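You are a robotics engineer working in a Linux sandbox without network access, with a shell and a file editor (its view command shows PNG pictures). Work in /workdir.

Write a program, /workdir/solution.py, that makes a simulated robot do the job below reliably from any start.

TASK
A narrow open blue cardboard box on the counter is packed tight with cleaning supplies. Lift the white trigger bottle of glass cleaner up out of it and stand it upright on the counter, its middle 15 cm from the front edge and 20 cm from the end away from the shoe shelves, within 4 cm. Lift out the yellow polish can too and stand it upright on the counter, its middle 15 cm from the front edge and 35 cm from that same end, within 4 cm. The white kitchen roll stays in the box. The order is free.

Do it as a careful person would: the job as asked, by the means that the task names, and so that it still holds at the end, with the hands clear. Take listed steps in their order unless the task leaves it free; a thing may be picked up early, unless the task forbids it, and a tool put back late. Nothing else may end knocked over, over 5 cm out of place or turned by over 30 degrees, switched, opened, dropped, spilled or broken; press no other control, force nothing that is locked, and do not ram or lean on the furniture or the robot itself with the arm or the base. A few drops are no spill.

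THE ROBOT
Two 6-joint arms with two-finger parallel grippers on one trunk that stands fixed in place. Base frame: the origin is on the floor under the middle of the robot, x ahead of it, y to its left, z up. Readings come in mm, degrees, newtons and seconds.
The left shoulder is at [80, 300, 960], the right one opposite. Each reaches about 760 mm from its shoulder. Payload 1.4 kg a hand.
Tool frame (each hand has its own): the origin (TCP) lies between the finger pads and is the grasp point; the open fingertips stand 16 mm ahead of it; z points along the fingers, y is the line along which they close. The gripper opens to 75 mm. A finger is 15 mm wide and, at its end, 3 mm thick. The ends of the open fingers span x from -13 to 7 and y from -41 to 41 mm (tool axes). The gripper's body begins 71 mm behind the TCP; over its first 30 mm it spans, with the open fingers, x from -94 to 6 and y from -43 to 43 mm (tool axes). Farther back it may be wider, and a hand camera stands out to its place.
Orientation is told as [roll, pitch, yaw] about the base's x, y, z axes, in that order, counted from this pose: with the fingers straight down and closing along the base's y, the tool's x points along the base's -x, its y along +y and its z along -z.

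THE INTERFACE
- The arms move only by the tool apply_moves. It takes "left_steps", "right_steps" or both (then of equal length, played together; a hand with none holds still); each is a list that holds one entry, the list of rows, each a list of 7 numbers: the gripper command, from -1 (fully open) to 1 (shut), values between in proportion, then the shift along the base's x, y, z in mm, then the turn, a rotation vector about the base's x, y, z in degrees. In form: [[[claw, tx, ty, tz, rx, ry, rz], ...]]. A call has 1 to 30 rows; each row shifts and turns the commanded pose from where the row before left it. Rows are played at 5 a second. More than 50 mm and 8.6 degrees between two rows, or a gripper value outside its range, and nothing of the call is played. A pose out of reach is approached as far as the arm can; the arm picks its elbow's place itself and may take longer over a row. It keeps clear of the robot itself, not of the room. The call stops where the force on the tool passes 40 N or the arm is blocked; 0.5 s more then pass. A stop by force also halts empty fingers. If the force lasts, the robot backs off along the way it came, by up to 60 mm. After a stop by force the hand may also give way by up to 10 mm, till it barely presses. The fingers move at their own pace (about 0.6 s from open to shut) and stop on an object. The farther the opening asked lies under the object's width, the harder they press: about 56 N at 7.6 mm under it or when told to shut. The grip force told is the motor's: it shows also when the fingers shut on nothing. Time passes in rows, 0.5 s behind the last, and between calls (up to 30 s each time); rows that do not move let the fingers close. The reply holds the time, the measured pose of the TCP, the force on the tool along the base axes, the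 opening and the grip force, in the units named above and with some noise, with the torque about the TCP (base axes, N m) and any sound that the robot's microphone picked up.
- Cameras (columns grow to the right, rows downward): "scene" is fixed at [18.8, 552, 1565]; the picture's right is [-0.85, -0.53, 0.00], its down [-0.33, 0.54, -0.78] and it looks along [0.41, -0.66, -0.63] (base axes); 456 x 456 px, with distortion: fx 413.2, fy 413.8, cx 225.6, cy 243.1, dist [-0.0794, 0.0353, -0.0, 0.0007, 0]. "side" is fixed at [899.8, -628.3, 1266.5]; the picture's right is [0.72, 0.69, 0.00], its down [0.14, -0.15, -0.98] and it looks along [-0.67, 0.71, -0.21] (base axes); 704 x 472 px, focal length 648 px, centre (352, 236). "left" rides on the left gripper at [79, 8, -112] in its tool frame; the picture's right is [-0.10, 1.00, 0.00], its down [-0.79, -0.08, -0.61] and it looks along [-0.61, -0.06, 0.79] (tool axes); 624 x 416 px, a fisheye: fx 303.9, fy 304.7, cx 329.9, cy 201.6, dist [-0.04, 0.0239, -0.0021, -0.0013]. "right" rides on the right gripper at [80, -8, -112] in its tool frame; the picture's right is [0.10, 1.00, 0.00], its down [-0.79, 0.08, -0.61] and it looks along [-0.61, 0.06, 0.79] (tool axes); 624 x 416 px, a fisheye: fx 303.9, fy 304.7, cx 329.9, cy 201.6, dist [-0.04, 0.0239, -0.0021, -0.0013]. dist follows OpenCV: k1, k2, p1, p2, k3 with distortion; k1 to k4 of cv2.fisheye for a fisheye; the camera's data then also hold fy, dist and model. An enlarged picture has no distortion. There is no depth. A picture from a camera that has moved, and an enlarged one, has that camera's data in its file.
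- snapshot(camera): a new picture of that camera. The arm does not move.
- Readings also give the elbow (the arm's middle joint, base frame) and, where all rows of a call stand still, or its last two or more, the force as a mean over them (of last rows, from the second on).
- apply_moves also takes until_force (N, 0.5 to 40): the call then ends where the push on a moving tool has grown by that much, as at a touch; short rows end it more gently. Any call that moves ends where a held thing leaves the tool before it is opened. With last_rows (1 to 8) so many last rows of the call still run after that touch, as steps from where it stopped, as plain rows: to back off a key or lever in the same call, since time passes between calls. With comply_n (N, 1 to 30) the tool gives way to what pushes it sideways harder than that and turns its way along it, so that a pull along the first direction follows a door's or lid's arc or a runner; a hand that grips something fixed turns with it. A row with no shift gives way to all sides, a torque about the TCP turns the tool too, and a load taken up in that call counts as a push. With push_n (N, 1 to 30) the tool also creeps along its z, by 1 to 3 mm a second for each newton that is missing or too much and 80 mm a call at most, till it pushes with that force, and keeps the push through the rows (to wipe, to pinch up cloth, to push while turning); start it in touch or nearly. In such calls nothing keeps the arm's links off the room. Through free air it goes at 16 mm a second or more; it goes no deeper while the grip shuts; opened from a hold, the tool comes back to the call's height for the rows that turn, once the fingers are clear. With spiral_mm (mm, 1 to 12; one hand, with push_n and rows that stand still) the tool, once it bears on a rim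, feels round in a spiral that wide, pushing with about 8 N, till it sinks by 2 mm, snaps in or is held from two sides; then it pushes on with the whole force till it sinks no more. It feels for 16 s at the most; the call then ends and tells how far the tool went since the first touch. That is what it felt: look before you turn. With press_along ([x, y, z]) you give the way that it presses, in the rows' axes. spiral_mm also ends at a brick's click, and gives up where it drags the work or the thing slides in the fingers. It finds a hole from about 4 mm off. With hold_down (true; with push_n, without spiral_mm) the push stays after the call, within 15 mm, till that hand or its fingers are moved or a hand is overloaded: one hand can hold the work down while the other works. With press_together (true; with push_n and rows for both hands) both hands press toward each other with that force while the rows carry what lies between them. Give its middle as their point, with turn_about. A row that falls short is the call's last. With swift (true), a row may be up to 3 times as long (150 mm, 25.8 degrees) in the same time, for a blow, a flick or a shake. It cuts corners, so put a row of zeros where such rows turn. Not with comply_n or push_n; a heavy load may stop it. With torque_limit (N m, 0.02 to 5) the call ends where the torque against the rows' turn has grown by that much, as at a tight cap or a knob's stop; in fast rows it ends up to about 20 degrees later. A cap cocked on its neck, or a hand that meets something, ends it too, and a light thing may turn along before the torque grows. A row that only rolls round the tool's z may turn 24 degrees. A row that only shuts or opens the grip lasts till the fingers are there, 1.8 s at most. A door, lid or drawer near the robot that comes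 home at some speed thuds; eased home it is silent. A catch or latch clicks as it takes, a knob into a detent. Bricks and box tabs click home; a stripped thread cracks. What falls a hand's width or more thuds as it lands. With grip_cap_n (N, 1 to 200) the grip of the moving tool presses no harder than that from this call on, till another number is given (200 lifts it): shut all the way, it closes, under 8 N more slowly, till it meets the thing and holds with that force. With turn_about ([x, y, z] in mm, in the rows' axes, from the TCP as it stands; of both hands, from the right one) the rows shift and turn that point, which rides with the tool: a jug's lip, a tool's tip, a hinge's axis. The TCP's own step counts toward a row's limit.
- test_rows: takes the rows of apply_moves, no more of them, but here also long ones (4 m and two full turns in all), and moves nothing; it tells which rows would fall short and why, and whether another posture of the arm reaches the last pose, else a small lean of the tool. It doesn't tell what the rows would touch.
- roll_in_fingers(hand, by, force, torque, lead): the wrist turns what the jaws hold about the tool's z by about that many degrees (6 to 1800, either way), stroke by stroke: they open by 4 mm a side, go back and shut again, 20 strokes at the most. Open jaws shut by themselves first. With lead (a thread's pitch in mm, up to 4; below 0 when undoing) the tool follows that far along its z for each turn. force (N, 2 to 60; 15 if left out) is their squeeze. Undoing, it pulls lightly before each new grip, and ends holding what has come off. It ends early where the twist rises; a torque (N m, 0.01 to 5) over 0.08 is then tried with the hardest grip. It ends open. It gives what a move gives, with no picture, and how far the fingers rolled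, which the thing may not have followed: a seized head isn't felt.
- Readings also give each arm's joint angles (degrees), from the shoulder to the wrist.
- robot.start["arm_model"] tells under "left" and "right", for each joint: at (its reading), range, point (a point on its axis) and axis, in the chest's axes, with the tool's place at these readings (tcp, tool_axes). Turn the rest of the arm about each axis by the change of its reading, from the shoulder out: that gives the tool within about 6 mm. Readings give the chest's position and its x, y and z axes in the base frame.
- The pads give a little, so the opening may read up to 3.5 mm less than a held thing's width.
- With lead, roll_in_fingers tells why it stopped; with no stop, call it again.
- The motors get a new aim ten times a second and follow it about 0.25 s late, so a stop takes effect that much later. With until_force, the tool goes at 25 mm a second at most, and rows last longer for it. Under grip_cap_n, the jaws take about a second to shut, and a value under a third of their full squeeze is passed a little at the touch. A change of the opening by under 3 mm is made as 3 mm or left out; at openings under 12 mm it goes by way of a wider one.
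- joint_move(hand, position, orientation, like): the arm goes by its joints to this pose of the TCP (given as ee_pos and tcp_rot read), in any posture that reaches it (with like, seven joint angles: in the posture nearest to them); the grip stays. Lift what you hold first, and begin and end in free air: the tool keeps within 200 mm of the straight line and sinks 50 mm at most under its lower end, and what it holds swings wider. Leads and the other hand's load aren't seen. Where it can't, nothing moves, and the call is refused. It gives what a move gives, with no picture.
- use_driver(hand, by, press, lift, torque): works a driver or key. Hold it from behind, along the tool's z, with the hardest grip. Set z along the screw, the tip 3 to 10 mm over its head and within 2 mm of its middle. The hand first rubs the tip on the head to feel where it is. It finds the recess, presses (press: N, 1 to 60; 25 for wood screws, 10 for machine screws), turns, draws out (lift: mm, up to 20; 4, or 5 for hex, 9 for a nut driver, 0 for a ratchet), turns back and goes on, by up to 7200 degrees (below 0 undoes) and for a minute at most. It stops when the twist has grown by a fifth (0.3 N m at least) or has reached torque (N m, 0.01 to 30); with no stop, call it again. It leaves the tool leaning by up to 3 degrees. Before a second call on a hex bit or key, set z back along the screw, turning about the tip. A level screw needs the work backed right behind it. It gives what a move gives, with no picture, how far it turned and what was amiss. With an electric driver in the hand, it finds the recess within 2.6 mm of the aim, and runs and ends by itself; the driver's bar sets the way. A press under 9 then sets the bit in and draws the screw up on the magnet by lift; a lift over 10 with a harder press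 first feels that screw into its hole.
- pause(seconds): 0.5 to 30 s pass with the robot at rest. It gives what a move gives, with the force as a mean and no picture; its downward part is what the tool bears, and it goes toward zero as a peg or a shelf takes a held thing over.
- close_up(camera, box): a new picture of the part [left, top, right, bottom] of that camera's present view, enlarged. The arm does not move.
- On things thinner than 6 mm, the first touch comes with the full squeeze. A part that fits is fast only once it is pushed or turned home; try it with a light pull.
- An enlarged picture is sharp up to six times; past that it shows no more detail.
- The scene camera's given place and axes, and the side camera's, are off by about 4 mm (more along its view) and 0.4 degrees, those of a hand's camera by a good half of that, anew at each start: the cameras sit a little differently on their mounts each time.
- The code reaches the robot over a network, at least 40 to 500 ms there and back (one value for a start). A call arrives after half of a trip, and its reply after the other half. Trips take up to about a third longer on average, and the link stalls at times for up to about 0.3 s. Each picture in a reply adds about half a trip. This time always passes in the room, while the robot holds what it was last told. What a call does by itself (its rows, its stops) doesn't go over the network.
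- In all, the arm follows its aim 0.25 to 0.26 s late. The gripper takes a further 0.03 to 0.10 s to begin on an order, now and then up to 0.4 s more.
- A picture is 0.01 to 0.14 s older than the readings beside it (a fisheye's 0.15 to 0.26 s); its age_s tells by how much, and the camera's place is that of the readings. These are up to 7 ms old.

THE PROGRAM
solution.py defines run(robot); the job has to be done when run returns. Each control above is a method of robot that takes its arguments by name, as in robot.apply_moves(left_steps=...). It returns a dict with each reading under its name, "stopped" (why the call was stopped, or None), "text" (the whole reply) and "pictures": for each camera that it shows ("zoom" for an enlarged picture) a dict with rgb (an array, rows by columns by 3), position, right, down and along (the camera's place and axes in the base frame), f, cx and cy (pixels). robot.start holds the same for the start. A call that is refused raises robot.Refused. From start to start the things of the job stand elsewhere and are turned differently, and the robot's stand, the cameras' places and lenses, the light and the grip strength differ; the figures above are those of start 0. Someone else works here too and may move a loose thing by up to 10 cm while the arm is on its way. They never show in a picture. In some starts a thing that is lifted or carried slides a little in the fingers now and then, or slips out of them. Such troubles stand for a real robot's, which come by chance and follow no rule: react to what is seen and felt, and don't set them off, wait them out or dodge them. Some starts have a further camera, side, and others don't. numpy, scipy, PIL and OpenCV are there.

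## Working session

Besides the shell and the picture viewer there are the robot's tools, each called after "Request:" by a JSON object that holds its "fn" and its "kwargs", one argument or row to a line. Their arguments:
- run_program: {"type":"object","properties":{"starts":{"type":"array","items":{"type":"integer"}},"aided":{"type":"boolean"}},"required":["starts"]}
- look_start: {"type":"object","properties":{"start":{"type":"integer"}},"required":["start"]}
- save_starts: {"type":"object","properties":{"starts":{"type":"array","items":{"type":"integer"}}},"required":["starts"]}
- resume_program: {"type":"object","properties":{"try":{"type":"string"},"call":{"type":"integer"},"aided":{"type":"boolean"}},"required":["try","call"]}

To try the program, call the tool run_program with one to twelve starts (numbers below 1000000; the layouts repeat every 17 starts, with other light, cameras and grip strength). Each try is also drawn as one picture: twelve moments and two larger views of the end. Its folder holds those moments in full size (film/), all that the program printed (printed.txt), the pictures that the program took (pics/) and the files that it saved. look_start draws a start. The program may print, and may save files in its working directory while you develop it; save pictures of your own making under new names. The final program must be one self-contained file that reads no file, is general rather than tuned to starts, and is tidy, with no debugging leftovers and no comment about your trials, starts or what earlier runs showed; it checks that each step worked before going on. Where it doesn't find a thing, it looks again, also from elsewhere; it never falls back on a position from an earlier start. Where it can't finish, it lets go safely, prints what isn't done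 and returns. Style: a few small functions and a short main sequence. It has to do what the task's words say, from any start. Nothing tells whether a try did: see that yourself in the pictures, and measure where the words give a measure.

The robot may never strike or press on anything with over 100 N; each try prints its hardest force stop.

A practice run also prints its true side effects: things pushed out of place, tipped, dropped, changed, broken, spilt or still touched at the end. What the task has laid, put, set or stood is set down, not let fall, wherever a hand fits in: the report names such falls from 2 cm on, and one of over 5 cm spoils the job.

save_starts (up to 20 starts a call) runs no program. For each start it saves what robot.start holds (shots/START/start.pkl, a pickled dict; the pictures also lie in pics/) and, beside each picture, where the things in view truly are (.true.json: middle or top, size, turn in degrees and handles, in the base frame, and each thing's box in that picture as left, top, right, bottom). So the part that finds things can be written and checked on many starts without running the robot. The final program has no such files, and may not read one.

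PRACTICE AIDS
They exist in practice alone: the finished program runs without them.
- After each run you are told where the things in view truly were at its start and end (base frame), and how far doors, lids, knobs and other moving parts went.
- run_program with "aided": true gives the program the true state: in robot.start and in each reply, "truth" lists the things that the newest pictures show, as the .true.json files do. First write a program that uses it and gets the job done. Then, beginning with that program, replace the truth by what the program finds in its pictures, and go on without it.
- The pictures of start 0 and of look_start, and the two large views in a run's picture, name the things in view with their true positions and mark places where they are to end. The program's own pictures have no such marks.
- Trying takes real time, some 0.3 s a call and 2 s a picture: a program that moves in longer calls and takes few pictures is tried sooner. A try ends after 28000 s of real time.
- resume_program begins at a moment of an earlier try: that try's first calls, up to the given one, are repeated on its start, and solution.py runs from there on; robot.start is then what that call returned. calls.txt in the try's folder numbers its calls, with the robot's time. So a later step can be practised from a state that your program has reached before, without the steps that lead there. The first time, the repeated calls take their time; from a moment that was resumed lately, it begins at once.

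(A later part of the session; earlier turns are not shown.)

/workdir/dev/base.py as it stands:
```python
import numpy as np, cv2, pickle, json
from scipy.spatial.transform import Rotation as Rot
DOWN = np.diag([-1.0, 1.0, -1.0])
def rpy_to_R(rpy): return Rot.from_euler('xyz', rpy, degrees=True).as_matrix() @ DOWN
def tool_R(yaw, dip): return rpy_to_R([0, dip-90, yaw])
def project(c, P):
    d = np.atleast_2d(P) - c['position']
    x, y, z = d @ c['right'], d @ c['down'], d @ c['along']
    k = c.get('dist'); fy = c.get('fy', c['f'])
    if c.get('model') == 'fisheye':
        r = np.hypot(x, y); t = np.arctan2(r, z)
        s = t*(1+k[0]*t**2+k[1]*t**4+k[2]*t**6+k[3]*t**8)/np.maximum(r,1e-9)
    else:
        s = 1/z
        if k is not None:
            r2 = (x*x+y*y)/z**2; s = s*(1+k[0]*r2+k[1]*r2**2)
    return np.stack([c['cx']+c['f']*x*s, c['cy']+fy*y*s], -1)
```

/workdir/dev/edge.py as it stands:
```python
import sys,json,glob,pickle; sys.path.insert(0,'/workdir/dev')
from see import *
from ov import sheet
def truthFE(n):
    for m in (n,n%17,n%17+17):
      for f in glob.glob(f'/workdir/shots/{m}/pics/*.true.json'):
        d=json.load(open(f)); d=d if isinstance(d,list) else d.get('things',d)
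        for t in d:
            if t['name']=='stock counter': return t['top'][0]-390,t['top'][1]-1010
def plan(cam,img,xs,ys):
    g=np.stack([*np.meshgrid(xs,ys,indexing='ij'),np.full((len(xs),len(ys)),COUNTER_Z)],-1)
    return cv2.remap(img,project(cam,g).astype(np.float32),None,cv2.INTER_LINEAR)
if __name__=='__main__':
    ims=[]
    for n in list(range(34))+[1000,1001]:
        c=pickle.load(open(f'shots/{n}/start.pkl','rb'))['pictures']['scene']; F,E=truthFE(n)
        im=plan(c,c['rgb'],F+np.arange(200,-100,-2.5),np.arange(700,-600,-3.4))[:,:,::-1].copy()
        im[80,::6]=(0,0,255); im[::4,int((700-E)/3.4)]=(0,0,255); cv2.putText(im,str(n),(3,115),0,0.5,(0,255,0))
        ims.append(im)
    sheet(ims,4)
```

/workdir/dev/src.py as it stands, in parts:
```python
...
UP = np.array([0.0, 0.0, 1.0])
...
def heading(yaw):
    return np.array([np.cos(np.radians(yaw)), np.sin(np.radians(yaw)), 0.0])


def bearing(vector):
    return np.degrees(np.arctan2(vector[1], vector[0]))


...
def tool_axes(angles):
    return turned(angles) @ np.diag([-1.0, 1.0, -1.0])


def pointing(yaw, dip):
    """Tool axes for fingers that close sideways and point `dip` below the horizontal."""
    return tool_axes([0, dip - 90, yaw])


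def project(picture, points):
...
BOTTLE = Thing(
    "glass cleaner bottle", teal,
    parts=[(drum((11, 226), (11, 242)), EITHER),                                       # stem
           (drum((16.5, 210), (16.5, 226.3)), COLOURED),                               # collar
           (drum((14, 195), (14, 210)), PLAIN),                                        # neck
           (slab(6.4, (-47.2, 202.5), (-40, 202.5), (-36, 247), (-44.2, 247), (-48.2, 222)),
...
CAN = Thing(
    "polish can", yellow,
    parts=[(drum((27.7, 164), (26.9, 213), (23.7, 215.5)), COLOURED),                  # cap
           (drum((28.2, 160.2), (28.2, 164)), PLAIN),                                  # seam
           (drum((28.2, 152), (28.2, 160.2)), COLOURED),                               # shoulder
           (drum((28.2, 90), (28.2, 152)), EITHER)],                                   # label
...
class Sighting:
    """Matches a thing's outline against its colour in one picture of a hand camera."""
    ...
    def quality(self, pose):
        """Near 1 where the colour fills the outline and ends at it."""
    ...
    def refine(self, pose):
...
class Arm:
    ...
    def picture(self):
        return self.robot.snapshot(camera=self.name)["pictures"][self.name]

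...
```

Request:
{"fn": "resume_program", "kwargs": {
  "try": "014_start12",
  "call": 35
}}

```text
start 12: the program ran to its end; ended at 66 s after 23 calls; force stops 0; side effects: glass spray is still touched; picture: runs/019_start12/film.png
truly, at the start (base frame, mm): glass cleaner bottle middle [598.0, 257.0, 1029.0], turned 0.0 degrees; stock counter top [860.0, 560.0, 890.0], turned -90.0 degrees; furniture polish can middle [625.0, 178.0, 991.0], turned 156.0 degrees; kitchen roll middle [600.0, 356.0, 1009.0], turned -90.0 degrees; dune sandal box middle [600.0, 272.0, 937.0], turned 0.0 degrees; glass cleaner bottle trigger middle [561.0, 257.0, 1119.0], turned to -0.0 degrees (shut 0.0, open 20.0); lid middle [625.0, 178.0, 1084.0], turned 156.0 degrees; top care unit drawer middle [701.0, -120.0, 761.0], slid to 0.0 (shut 0.0, open 465.0); shoe gauge middle [795.0, 280.0, 910.0], turned -90.0 degrees; dust cloth middle [805.0, -345.0, 893.0], its own corners [[739.0, -291.0, 891.0], [738.0, -296.0, 893.0], [741.0, -296.0, 894.0], [745.0, -291.0, 896.0]], 27% lying open; right stock cupboard door middle [509.0, 378.0, 479.0], turned to 0.0 degrees (shut 0.0, open 108.0); second care unit drawer middle [701.0, -120.0, 610.0], slid to 0.0 (shut 0.0, open 465.0)
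truly, at the end (base frame, mm): glass cleaner bottle middle [466.0, 259.0, 1111.0], turned 5.0 degrees; stock counter top [860.0, 560.0, 890.0], turned -90.0 degrees; furniture polish can middle [623.0, 178.0, 991.0], turned 156.0 degrees; kitchen roll middle [599.0, 346.0, 1009.0], turned -96.0 degrees; glass cleaner bottle trigger middle [433.0, 256.0, 1202.0], turned to -0.0 degrees (shut 0.0, open 20.0); lid middle [623.0, 178.0, 1084.0], turned 156.0 degrees; dune sandal box middle [598.0, 272.0, 937.0], turned 0.0 degrees; shoe gauge middle [795.0, 280.0, 910.0], turned -90.0 degrees
truly, parts that move: glass cleaner bottle trigger turns from 0 (shut) to 20 (open) degrees: -0 at the start, -0 to -0 on the way, -0 at the end; top care unit drawer slides from 0 (shut) to 465 (open) mm: 0 at the start, 0 to 0 on the way, 0 at the end; right stock cupboard door turns from 0 (shut) to 108 (open) degrees: 0 at the start, 0 to 0 on the way, 0 at the end; second care unit drawer slides from 0 (shut) to 465 (open) mm: 0 at the start, 0 to 0 on the way, 0 at the end; parcel scale tare button slides from 0 (shut) to 2 (open) mm: -0 at the start, -0 to -0 on the way, -0 at the end; gauge slider slides from 0 (shut) to 100 (open) mm: -0 at the start, -0 to -0 on the way, -0 at the end; scanner trigger slides from 0 (shut) to 5 (open) mm: -0 at the start, -0 to -0 on the way, -0 at the end; printer power switch turns from -12 (shut) to 12 (open) degrees: 12 at the start, 12 to 12 on the way, 12 at the end
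up t47.2 [ 0 -1  2] dip1.4 lag [ 0  1 12] F [-4.5, -0.4, -5.8] w 31.7 
up t48.1 [ 0 -1  3] dip2.3 lag [ 0  1 25] F [-2.8, -0.6, -6.2] w 31.7 
up t48.9 [ 0 -1  3] dip2.5 lag [ 0  2 39] F [-0.2, 0.0, -5.1] w 31.7 
up t49.7 [0 0 4] dip2.5 lag [ 0  3 52] F [-2.0, 0.4, -9.2] w 31.7 
up t50.5 [0 0 4] dip2.7 lag [-1  3 66] F [-4.0, 0.4, -12.4] w 31.7 
up t51.4 [0 0 5] dip2.8 lag [-1  3 79] F [-2.4, -0.3, -9.5] w 31.7 
up t52.2 [1 1 7] dip2.6 lag [-1  2 91] F [-7.2, 1.1, -9.4] w 31.7 
up t53.0 [ 3  0 17] dip1.4 lag [-4  2 95] F [2.3, 0.3, -5.7] w 31.7 
up t53.8 [ 4  0 25] dip0.7 lag [ -8   2 101] F [-6.4, 1.2, -12.2] w 31.7 
up t54.7 [ 6  0 47] dip0.6 lag [-13   2 104] F [-0.8, 0.7, -10.5] w 31.7 
up t55.6 [ 5  0 68] dip0.7 lag [-19   2 108] F [5.3, -1.5, -5.6] w 31.7 
up t56.5 [ 2 -1 96] dip-0.2 lag [-21   2 105] F [0.2, 0.0, -11.6] w 31.7 
up t57.4 [ -3  -1 135] dip-1.0 lag [-18   3  91] F [-8.0, 1.0, -14.6] w 31.7 
t: 57.4
left_ee_pos: [614.4, 258.6, 1245.8]
left_tcp_rot: [171.7, -89.0, -172.2]
left_ft_force: [-8.0, 1.0, -14.6]
left_torque: [-0.05, -0.14, -0.07]
left_grip_width: 31.7
left_grasp_force: 51.4
left_joint angles: [5.9, 11.4, 0.0, 77.0, 0.7, 95.4, -0.2]
left_elbow: [131.9, 293.0, 1219.1]
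right_ee_pos: [273.7, -377.9, 1130.3]
right_tcp_rot: [-1.0, -80.6, -18.4]
right_ft_force: [-0.2, -0.2, 0.8]
right_torque: [0.0, -0.05, 0.04]
right_grip_width: 75.1
right_grasp_force: 0.1
right_joint angles: [-21.3, -63.3, 0.0, 134.9, 27.8, 88.1, -0.5]
right_elbow: [-141.0, -222.0, 1079.0]
chest position: [0.0, 0.1, 960.1]
chest axes: [[1.0, 0.0, -0.0002], [0.0, 1.0, -0.0001], [0.0002, 0.0001, 1.0]]
same t58.2 [ -3   0 135] dip-1.0 lag [-18   2  91] F [-3.8, 0.6, -9.5] w 31.7 
same t59.0 [ -3   0 135] dip-1.0 lag [-18   2  91] F [-3.3, -0.1, -9.4] w 31.7 
back t59.9 [-43   1 121] dip0.9 lag [-20   1  92] F [5.0, -1.0, -3.5] w 31.7 
back t60.9 [-93  -1 132] dip-0.8 lag [-17   2  82] F [7.3, 1.2, -0.2] w 31.7 
back t61.8 [-137    0  127] dip-0.5 lag [-15   2  77] F [1.2, 0.8, -6.8] w 31.7 
same t62.6 [-137    0  126] dip-0.3 lag [-15   2  78] F [2.2, 0.9, -6.1] w 31.7 
down t63.4 [-137    0  104] dip1.7 lag [-13   2  84] F [5.6, -0.5, -1.3] w 31.7 
down t64.3 [-135   -1   98] dip0.4 lag [-13   2  84] F [3.9, -0.6, -3.1] w 31.7 
down t65.1 [-135    0   85] dip0.6 lag [-13   2  85] F [5.1, -1.5, -2.8] w 31.7 
same t65.9 [-135    0   84] dip0.6 lag [-13   2  86] F [3.7, -0.2, -4.5] w 31.7
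```

```bash
cd /workdir; python dev/rep.py 014_start12 all 600 2000 2>/dev/null | grep -v "snap approach\|reach<" | cut -c1-130 | head -70
```

```text
== 014_start12 470.0 -450.0
515 600.4 r set_down<transfe d[-4 0 -13] 565 -7 1113 y7 d-3 r1 w31.9 sag181 
516 601.7 r set_down<transfe d[-4 0 -13] 564 -7 1112 y7 d-2 r1 w31.9 sag168 
517 603.0 r set_down<transfe d[-2 0 -13] 564 -7 1112 y7 d-2 r1 w31.9 sag156 
518 604.2 r set_down<transfe d[-2 -0 -13] 563 -7 1111 y7 d-2 r1 w31.9 sag144 
519 605.4 r set_down<transfe d[-2 -0 -13] 563 -7 1110 y7 d-2 r1 w31.9 sag131 
520 606.6 r set_down<transfe d[-2 -1 -13] 563 -6 1110 y7 d-2 r1 w31.9 sag119 
521 608.3 r set_down<transfe d[-2 -1 -13] 564 -8 1113 y6 d-2 r2 w31.9 sag107 stopped in row 3 (right hand): the arm was blocked; t
522 609.6 r set_down<transfe d[-2 1 -13] 564 -8 1112 y7 d-2 r2 w31.9 sag107 
523 610.8 r set_down<transfe d[-2 1 -13] 564 -8 1112 y7 d-2 r2 w31.9 sag94 
524 612.0 r set_down<transfe d[-2 0 -13] 564 -7 1112 y7 d-2 r1 w31.9 sag81 
525 613.2 r set_down<transfe d[-2 0 -13] 564 -7 1111 y7 d-2 r1 w31.9 sag69 
526 614.4 r set_down<transfe d[-2 -0 -13] 563 -6 1110 y7 d-2 r1 w31.9 sag57 
527 615.6 r set_down<transfe d[-2 -1 -13] 563 -6 1110 y7 d-2 r1 w31.9 sag44 
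528 617.3 r set_down<transfe d[-2 -1 -13] 564 -8 1113 y6 d-2 r2 w31.9 sag32 stopped in row 3 (right hand): the arm was blocked; th
529 618.6 r set_down<transfe d[-2 1 -13] 564 -8 1113 y7 d-2 r2 w31.9 sag32 
530 619.8 r set_down<transfe d[-2 1 -13] 563 -7 1112 y7 d-2 r1 w31.9 sag19 
 531 t620 snap set_down<  gla inhand 3 -5 -6 foot 890 tilt 1 w31.9
532 622.2 r jaws<set_down<tr d[0 0 0] 559 -6 1091 y7 d2 r-1 w74.9 sag7 
  transfer False
534 624.6 r withdraw d[-129 -17 0] 432 -19 1080 y8 d1 r-1 w74.9 sag7 
 535 t625 snap  
 536 t625 r  gla 566 -18 1115 a 3 -2 7 err -1 -3 9
537 628.8 r perch d[-161 -358 50] 269 -380 1129 y-20 d9 r1 w74.9 sag18 
538 631.0 l perch<search d[1 -158 0] 268 224 1130 y-20 d10 r0 w75.1 sag6 
 539 t631 snap search 
 540 t631 l search fur 583 183 1010 a 0 4 -13 err -4 -2 -17
541 633.6 l perch<search d[4 153 0] 272 375 1132 y20 d10 r0 w75.1 sag6 
  choose left 571 0 0
 545 t636 l approach fur 592 182 1022 a -1 -0 -4 err 5 -3 -5
 548 t639 l approach fur 589 185 1021 a -1 0 -1 err 2 0 -6
 551 t640 l approach fur 590 186 1022 a -1 0 -1 err 3 1 -5
 553 t643 snap transfer<  fur inhand 0 -2 3 foot 894 tilt 0 w75.1
554 645.4 l jaws<transfer<g d[0 0 0] 587 186 1024 y-0 d15 r0 w56.5 sag2 
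 555 t645 snap transfer<  fur inhand -0 -1 2 foot 894 tilt 0 w56.5
556 646.8 l lift<carry<trans d[2 0 14] 586 187 1026 y-0 d17 r1 w56.5 sag0 
557 648.0 l lift<carry<trans d[3 -0 14] 587 187 1027 y0 d17 r1 w56.5 sag12 
558 649.2 l lift<carry<trans d[3 -1 14] 588 186 1031 y0 d17 r1 w56.5 sag26 
559 651.0 l lift<carry<trans d[2 0 14] 597 186 1055 y0 d13 r-1 w55.8 sag36 
560 652.4 l lift<carry<trans d[-7 0 25] 588 187 1059 y0 d18 r1 w55.6 sag25 
561 653.8 l lift<carry<trans d[1 -1 25] 590 186 1082 y-0 d16 r0 w55.6 sag46 
562 655.2 l lift<carry<trans d[-0 0 25] 592 186 1110 y-0 d15 r-0 w55.1 sag48 
563 656.6 l lift<carry<trans d[-2 0 25] 591 186 1137 y0 d15 r-0 w55.1 sag45 
564 657.6 l lift<carry<trans d[-1 1 7] 590 187 1145 y-0 d15 r-0 w55.1 sag44 
 565 t658 snap carry<tra  fur inhand -14 -1 -29 foot 983 tilt 2 w55.1
566 659.0 l carry<transfer<g d[-33 -0 -1] 559 186 1153 y-1 d14 r-0 w55.1 sag43 
567 660.2 l carry<transfer<g d[-34 1 -9] 523 186 1145 y0 d15 r0 w55.1 sag34 
 568 t660 snap carry<tra  fur inhand -14 2 -28 foot 984 tilt 2 w55.1
569 661.8 l carry<transfer<g d[2 -43 -1] 520 150 1145 y-3 d15 r0 w55.1 sag32 
570 663.2 l carry<transfer<g d[4 -50 -1] 526 104 1146 y-8 d14 r0 w55.1 sag31 
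571 664.7 l carry<transfer<g d[-1 -48 -2] 527 58 1146 y-14 d15 r0 w55.1 sag29 
 572 t665 snap carry<tra  fur inhand -13 5 -29 foot 984 tilt 2 w55.1
573 666.4 l carry<transfer<g d[21 -30 -42] 547 32 1144 y-7 d10 r-1 w55.1 sag27 
574 668.3 l carry<transfer<g d[24 -32 -80] 585 -12 1098 y-2 d9 r-7 w55.1 sag-14 
 575 t668 snap carry<tra  fur inhand -19 -6 -24 foot 941 tilt 8 w55.1
 576 t668 snap set_down<  fur inhand -19 -6 -24 foot 941 tilt 8 w55.1
577 670.6 l jaws<set_down<tr d[0 0 0] 576 -9 1061 y-1 d15 r-3 w75.1 sag-48 
  transfer True
579 673.0 l withdraw d[-130 2 0] 445 -15 1042 y-2 d17 r1 w75.1 sag-48 
 580 t673 snap  
 581 t673 l  fur None
582 677.0 l perch d[-174 392 87] 272 380 1130 y21 d10 r-1 w75.1 sag-30 
583 679.2 l perch<search d[-1 -157 -0] 267 222 1131 y-21 d10 r-0 w75.1 sag-30 
 584 t679 snap search 
 585 t679 l search fur None
586 681.7 l perch<search d[4 155 -1] 271 377 1134 y20 d9 r0 w75.1 sag-30 
587 683.9 r perch<search d[2 157 1] 269 -222 1130 y20 d11 r-0 w74.9 sag19 
 588 t684 snap search 
 589 t684 r search fur None
590 686.4 r perch<search d[2 -154 0] 271 -376 1136 y-20 d9 r-0 w74.9 sag20 
```

```bash
cd /workdir; python dev/rep.py 014_start9 2>/dev/null | grep -v "blocked\|approach" | cut -c1-130 | tail -42
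```

```text
== 014_start9 370.0 -400.0
 front ('-6', np.float64(0.0))
 end -6 16
 end -6 16
 14 t16 l search gla 432 173 1150 a 5 -5 -2 err -9 -12 40
  choose left 504 -60 0
 90 t110 snap set_down<  gla inhand 16 3 -24 foot 894 tilt 1 w32.0
  transfer False
 95 t114 l  gla 436 163 1147 a -1 -6 3 err -10 -11 37
  choose left 504 -60 0
 173 t210 snap set_down<  gla inhand 16 1 -24 foot 893 tilt 2 w32.3
  transfer False
 178 t216 l  gla 436 154 1141 a -1 -6 3 err -11 -11 31
  choose left 504 -60 0
 252 t308 snap set_down<  gla inhand 16 6 -29 foot 894 tilt 0 w32.0
  transfer False
 257 t312 l  gla 437 153 1136 a -0 -2 3 err -14 -9 26
  choose left 504 -60 0
 332 t405 snap set_down<  gla inhand 16 4 -29 foot 894 tilt 0 w32.3
  transfer False
 337 t410 l  gla 442 145 1138 a -1 -3 4 err -14 -9 28
  choose left 504 -60 0
 413 t504 snap set_down<  gla inhand 14 3 -27 foot 893 tilt 2 w32.0
  transfer False
 418 t508 l  gla 444 140 1136 a -1 -2 2 err -15 -8 26
  choose left 504 -65 0
 494 t601 snap set_down<  gla inhand 9 5 -28 foot 893 tilt 4 w32.0
  transfer False
 499 t606 l  gla 434 133 1135 a -0 -5 -3 err -15 -13 25
  choose left 504 -72 0
 573 t698 snap set_down<  gla inhand 18 6 -29 foot 894 tilt 1 w32.7
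  transfer False
 578 t703 l  gla 439 135 1140 a -1 -3 0 err -14 -10 30
 582 t708 l search fur 450 80 1064 a 6 -4 -34 err -1 -6 37
  choose left 514 -34 890 0
 609 t738 snap carry<tra  fur inhand 14 9 -26 foot 1016 tilt 0 w56.1
 612 t741 snap carry<tra  fur inhand 17 14 -26 foot 1015 tilt 1 w56.1
 615 t744 snap carry<tra  fur inhand 12 12 -30 foot 1006 tilt 3 w56.1
 619 t749 snap carry<tra  fur inhand 15 8 -33 foot 927 tilt 1 w56.1
 626 t757 snap set_down<  fur inhand 17 7 -31 foot 890 tilt 1 w56.1
  transfer True
 631 t761 l  fur 507 -46 1042 a -1 1 -6 err -27 -16 19
```

```bash
cd /workdir; cat > dev/held.py <<'EOF'
import sys,pickle,time; sys.path.insert(0,'/workdir/dev')
from src import *
np.set_printoptions(suppress=True,linewidth=200)
def I(v): return ' '.join('%.0f'%x for x in np.ravel(v))
ims=[]
for run in sys.argv[1:]:
    L=pickle.load(open(f'runs/{run}/log.pkl','rb')); th=None; n=0
    for i,(tag,h,r,kw) in enumerate(L):
        if tag=='fn locate': th=BOTTLE if 'bottle' in r['args'][0] else CAN
        if tag.startswith('snap') and any(k in tag[:14] for k in('carry','set_down','transfer')):
            rd=r['reading']; 
            if not 5<rd[h+'_grip_width']<70: continue
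            if run!='014_start1' and th is BOTTLE and not 'carry' in tag: continue
            pic=r['pictures'][h]; P=np.array(rd[h+'_ee_pos']); A=tool_axes(rd[h+'_tcp_rot']); yaw=bearing(A[:,2])
            t=time.time(); s=Sighting(pic,th); e=np.array([*P,0,0,yaw]); p=s.refine(e)
            tr=[x for x in r.get('truth',[]) if x['name'].endswith(th.name)]
            print(run[4:],i,tag[5:12],th.name[:3],'tool',I(A.T@(p[:3]-P)),'ang',I(p[3:]-[0,0,yaw]),'q%.2f'%s.quality(p),'cpu%.1f'%(time.time()-t),'true tilt',tr and tr[0]['tilt'])
            if 'carry' in tag and n%3==0 or (th is CAN and run=='014_start12'): ims.append(cv2.resize(pic['rgb'][::-1,::-1],None,fx=.5,fy=.5))
            n+='carry' in tag
ims=ims[:16]; ims+=[0*ims[0]]*(-len(ims)%4)
cv2.imwrite('my/held.png',np.vstack([np.hstack(ims[i:i+4]) for i in range(0,len(ims),4)])[...,::-1])
EOF
python dev/held.py 014_start1 014_start12 014_start9
```

```text
start1 29 transfe gla tool 6 -0 -5 ang 2 4 -0 q0.76 cpu0.2 true tilt 1
start1 42 carry<t gla tool 5 0 -5 ang 1 -2 -0 q0.77 cpu0.2 true tilt 1
start1 46 carry<t gla tool 6 -0 -4 ang 3 -1 -0 q0.77 cpu0.2 true tilt 3
start1 51 carry<t gla tool 6 -0 -5 ang 1 0 -1 q0.74 cpu0.2 true tilt 1
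start1 55 carry<t gla tool 7 0 -6 ang 4 3 -0 q0.75 cpu0.2 true tilt 3
start1 65 set_dow gla tool 6 0 -5 ang 1 5 -0 q0.75 cpu0.2 true tilt 1
start1 85 transfe gla tool 4 2 -3 ang 3 -2 1 q0.74 cpu0.2 true tilt 0
start1 95 carry<t gla tool 3 2 -2 ang 1 -4 2 q0.76 cpu0.2 true tilt 2
start1 101 carry<t gla tool 5 2 -3 ang 2 1 4 q0.76 cpu0.2 true tilt 2
start1 116 set_dow gla tool 4 3 -3 ang -1 1 1 q0.73 cpu0.2 true tilt 0
start1 140 transfe pol tool 63 -19 -118 ang 14 34 0 q0.00 cpu0.4 true tilt 1
start1 149 carry<t pol tool 95 -23 -155 ang 7 7 0 q0.00 cpu0.4 true tilt 1
start1 152 carry<t pol tool 65 -18 -98 ang 3 17 0 q0.00 cpu0.4 true tilt 2
start1 156 carry<t pol tool 72 -21 -130 ang 4 3 0 q0.00 cpu0.4 true tilt 2
start1 160 carry<t pol tool 77 -17 -122 ang 2 20 0 q0.00 cpu0.4 true tilt 2
start1 167 set_dow pol tool 75 -17 -129 ang 2 12 0 q0.00 cpu0.4 true tilt 0
start12 426 carry<t gla tool 12 -1 -7 ang -0 -0 7 q0.76 cpu0.2 true tilt 1
start12 430 carry<t gla tool 12 -0 -7 ang 1 -1 7 q0.75 cpu0.2 true tilt 0
start12 435 carry<t gla tool 11 -0 -6 ang -0 3 8 q0.76 cpu0.2 true tilt 3
start12 439 carry<t gla tool 11 -1 -7 ang 1 -0 7 q0.74 cpu0.2 true tilt 1
start12 555 transfe pol tool 65 19 -73 ang 1 44 0 q0.00 cpu0.5 true tilt 0
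start12 565 carry<t pol tool 69 13 -133 ang -29 63 0 q0.00 cpu0.4 true tilt 2
start12 568 carry<t pol tool 52 20 -88 ang 2 50 0 q0.00 cpu0.4 true tilt 2
start12 572 carry<t pol tool 45 19 -80 ang -1 47 0 q0.00 cpu0.4 true tilt 2
start12 575 carry<t pol tool 89 40 -163 ang 1 35 0 q0.00 cpu0.4 true tilt 8
start12 576 set_dow pol tool 75 -5 -128 ang -44 46 0 q0.00 cpu0.4 true tilt 8
start9 599 transfe pol tool 48 -2 -85 ang -5 90 0 q0.00 cpu0.4 true tilt 1
start9 609 carry<t pol tool 60 24 -74 ang 15 58 0 q0.00 cpu0.4 true tilt 0
start9 612 carry<t pol tool 114 -19 -114 ang -13 46 0 q0.00 cpu0.4 true tilt 1
start9 615 carry<t pol tool 99 -2 -97 ang -3 79 0 q0.00 cpu0.4 true tilt 3
start9 619 carry<t pol tool 87 4 -112 ang 2 52 0 q0.00 cpu0.4 true tilt 1
start9 626 set_dow pol tool 95 15 -110 ang -6 72 0 q0.00 cpu0.4 true tilt 1
```

View /workdir/my/held.png

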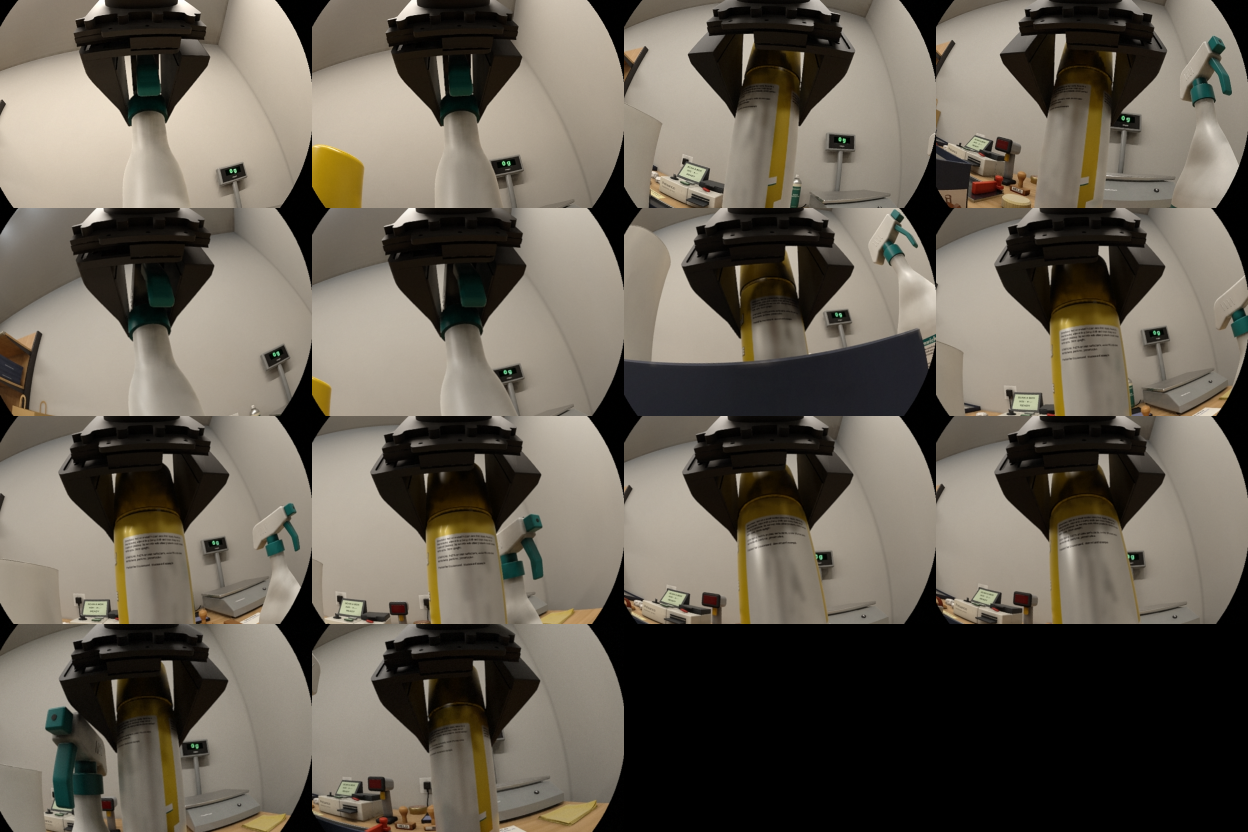

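```bash
cd /workdir; cat > dev/cans.py <<'EOF'
import json,glob,cv2,numpy as np
ims=[]
for n in range(34):
    for cam in ('side','scene'):
        for f in glob.glob(f'shots/{n}/pics/*{cam}.true.json'):
            d=json.load(open(f)); d=d if isinstance(d,list) else d.get('things',d)
            for t in d:
                if t['name']=='furniture polish can' and cam=='side':
                    k=[k for k in t if 'box' in k][0]; l,tp,r,b=map(int,t[k]); im=cv2.imread(f.replace('.true.json','.png'))
                    c=im[max(tp-25,0):b+5,max(l-5,0):r+5]
                    if c.size: c=cv2.resize(c,(110,330),interpolation=cv2.INTER_CUBIC); cv2.putText(c,'%d %d'%(n,t['yaw']),(2,322),0,.5,(0,0,255),1); ims.append(c)
ims=ims[:24]; ims+=[0*ims[0]]*(-len(ims)%12)
cv2.imwrite('my/cans.png',np.vstack([np.hstack(ims[i:i+12]) for i in range(0,len(ims),12)]))
EOF
python dev/cans.py
```

```text
(no output)
```

View /workdir/my/cans.png

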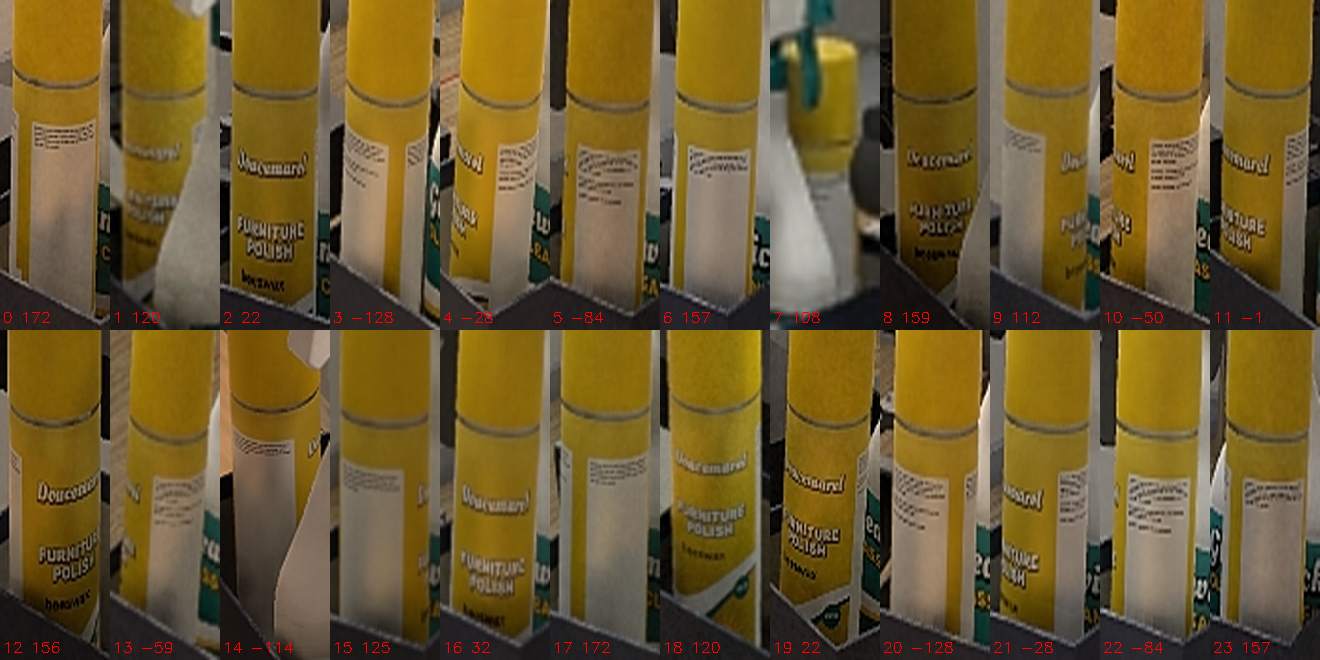

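```bash
cd /workdir; cat > dev/held.py <<'EOF'
import sys,pickle,time; sys.path.insert(0,'/workdir/dev')
from src import *
def skin(picture,P,A,thing):
    upright = A @ pointing(0, thing.dip).T
    spots = np.array([[height * UP - thing.width / 2 * heading(angle) for angle in range(-50, 51, 2)] for height in range(32, -100, -1)])
    rgb = cv2.remap(cv2.blur(picture['rgb'],(3,3)).astype(np.float32), project(picture, P + spots @ upright.T).astype(np.float32), None, cv2.INTER_LINEAR)
    return np.ptp(rgb,axis=2)/(rgb.max(2)+15), rgb
ims=[]
for run in sys.argv[1:]:
    L=pickle.load(open(f'runs/{run}/log.pkl','rb')); th=None; ref=None; out=[]
    for i,(tag,h,r,kw) in enumerate(L):
        if tag=='fn locate': th=BOTTLE if 'bottle' in r['args'][0] else CAN
        if tag.startswith('snap') and any(k in tag[:14] for k in('carry','set_down','transfer')):
            rd=r['reading']; 
            if not 5<rd[h+'_grip_width']<70: continue
            s,rgb=skin(r['pictures'][h],np.array(rd[h+'_ee_pos']),tool_axes(rd[h+'_tcp_rot']),th)
            if 'transfer'in tag[:14]: ref=s,rgb; new=True; continue
            m=cv2.matchTemplate(s,ref[0][5:62,6:-6],cv2.TM_CCOEFF_NORMED); 
            out.append('%s%d:%d(%.2f)'%(th.name[0],i,m.max(1).argmax()-5,m.max()))
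            if new and 'carry' in tag: ims+=[ref[1],rgb]; new=False
    print(run,*out)
cv2.imwrite('my/held.png',cv2.resize(np.hstack(ims)[...,::-1].astype(np.uint8),None,fx=2,fy=2))
EOF
python dev/held.py 014_start1 014_start12 014_start9
```

```text
014_start1 g42:1(0.96) g46:2(0.97) g51:2(0.96) g55:1(0.97) g65:0(0.96) g95:2(0.95) g101:3(0.90) g116:-1(0.94) p149:0(0.99) p152:0(0.99) p156:0(0.99) p160:0(0.98) p167:0(0.99)
014_start12 g108:-5(0.67) g191:-4(0.88) g274:-5(0.60) g389:41(0.57) g426:1(0.96) g430:0(0.96) g435:0(0.96) g439:-1(0.94) g450:0(0.93) g531:-3(0.90) p565:23(0.95) p568:23(0.95) p572:23(0.95) p575:10(0.93) p576:10(0.93)
014_start9 g90:-4(0.89) g173:70(0.65) g252:-3(0.92) g332:-2(0.94) g413:-5(0.87) g494:-5(0.73) g573:-2(0.93) p609:0(0.99) p612:0(0.98) p615:0(0.97) p619:7(0.97) p626:6(0.98)
```

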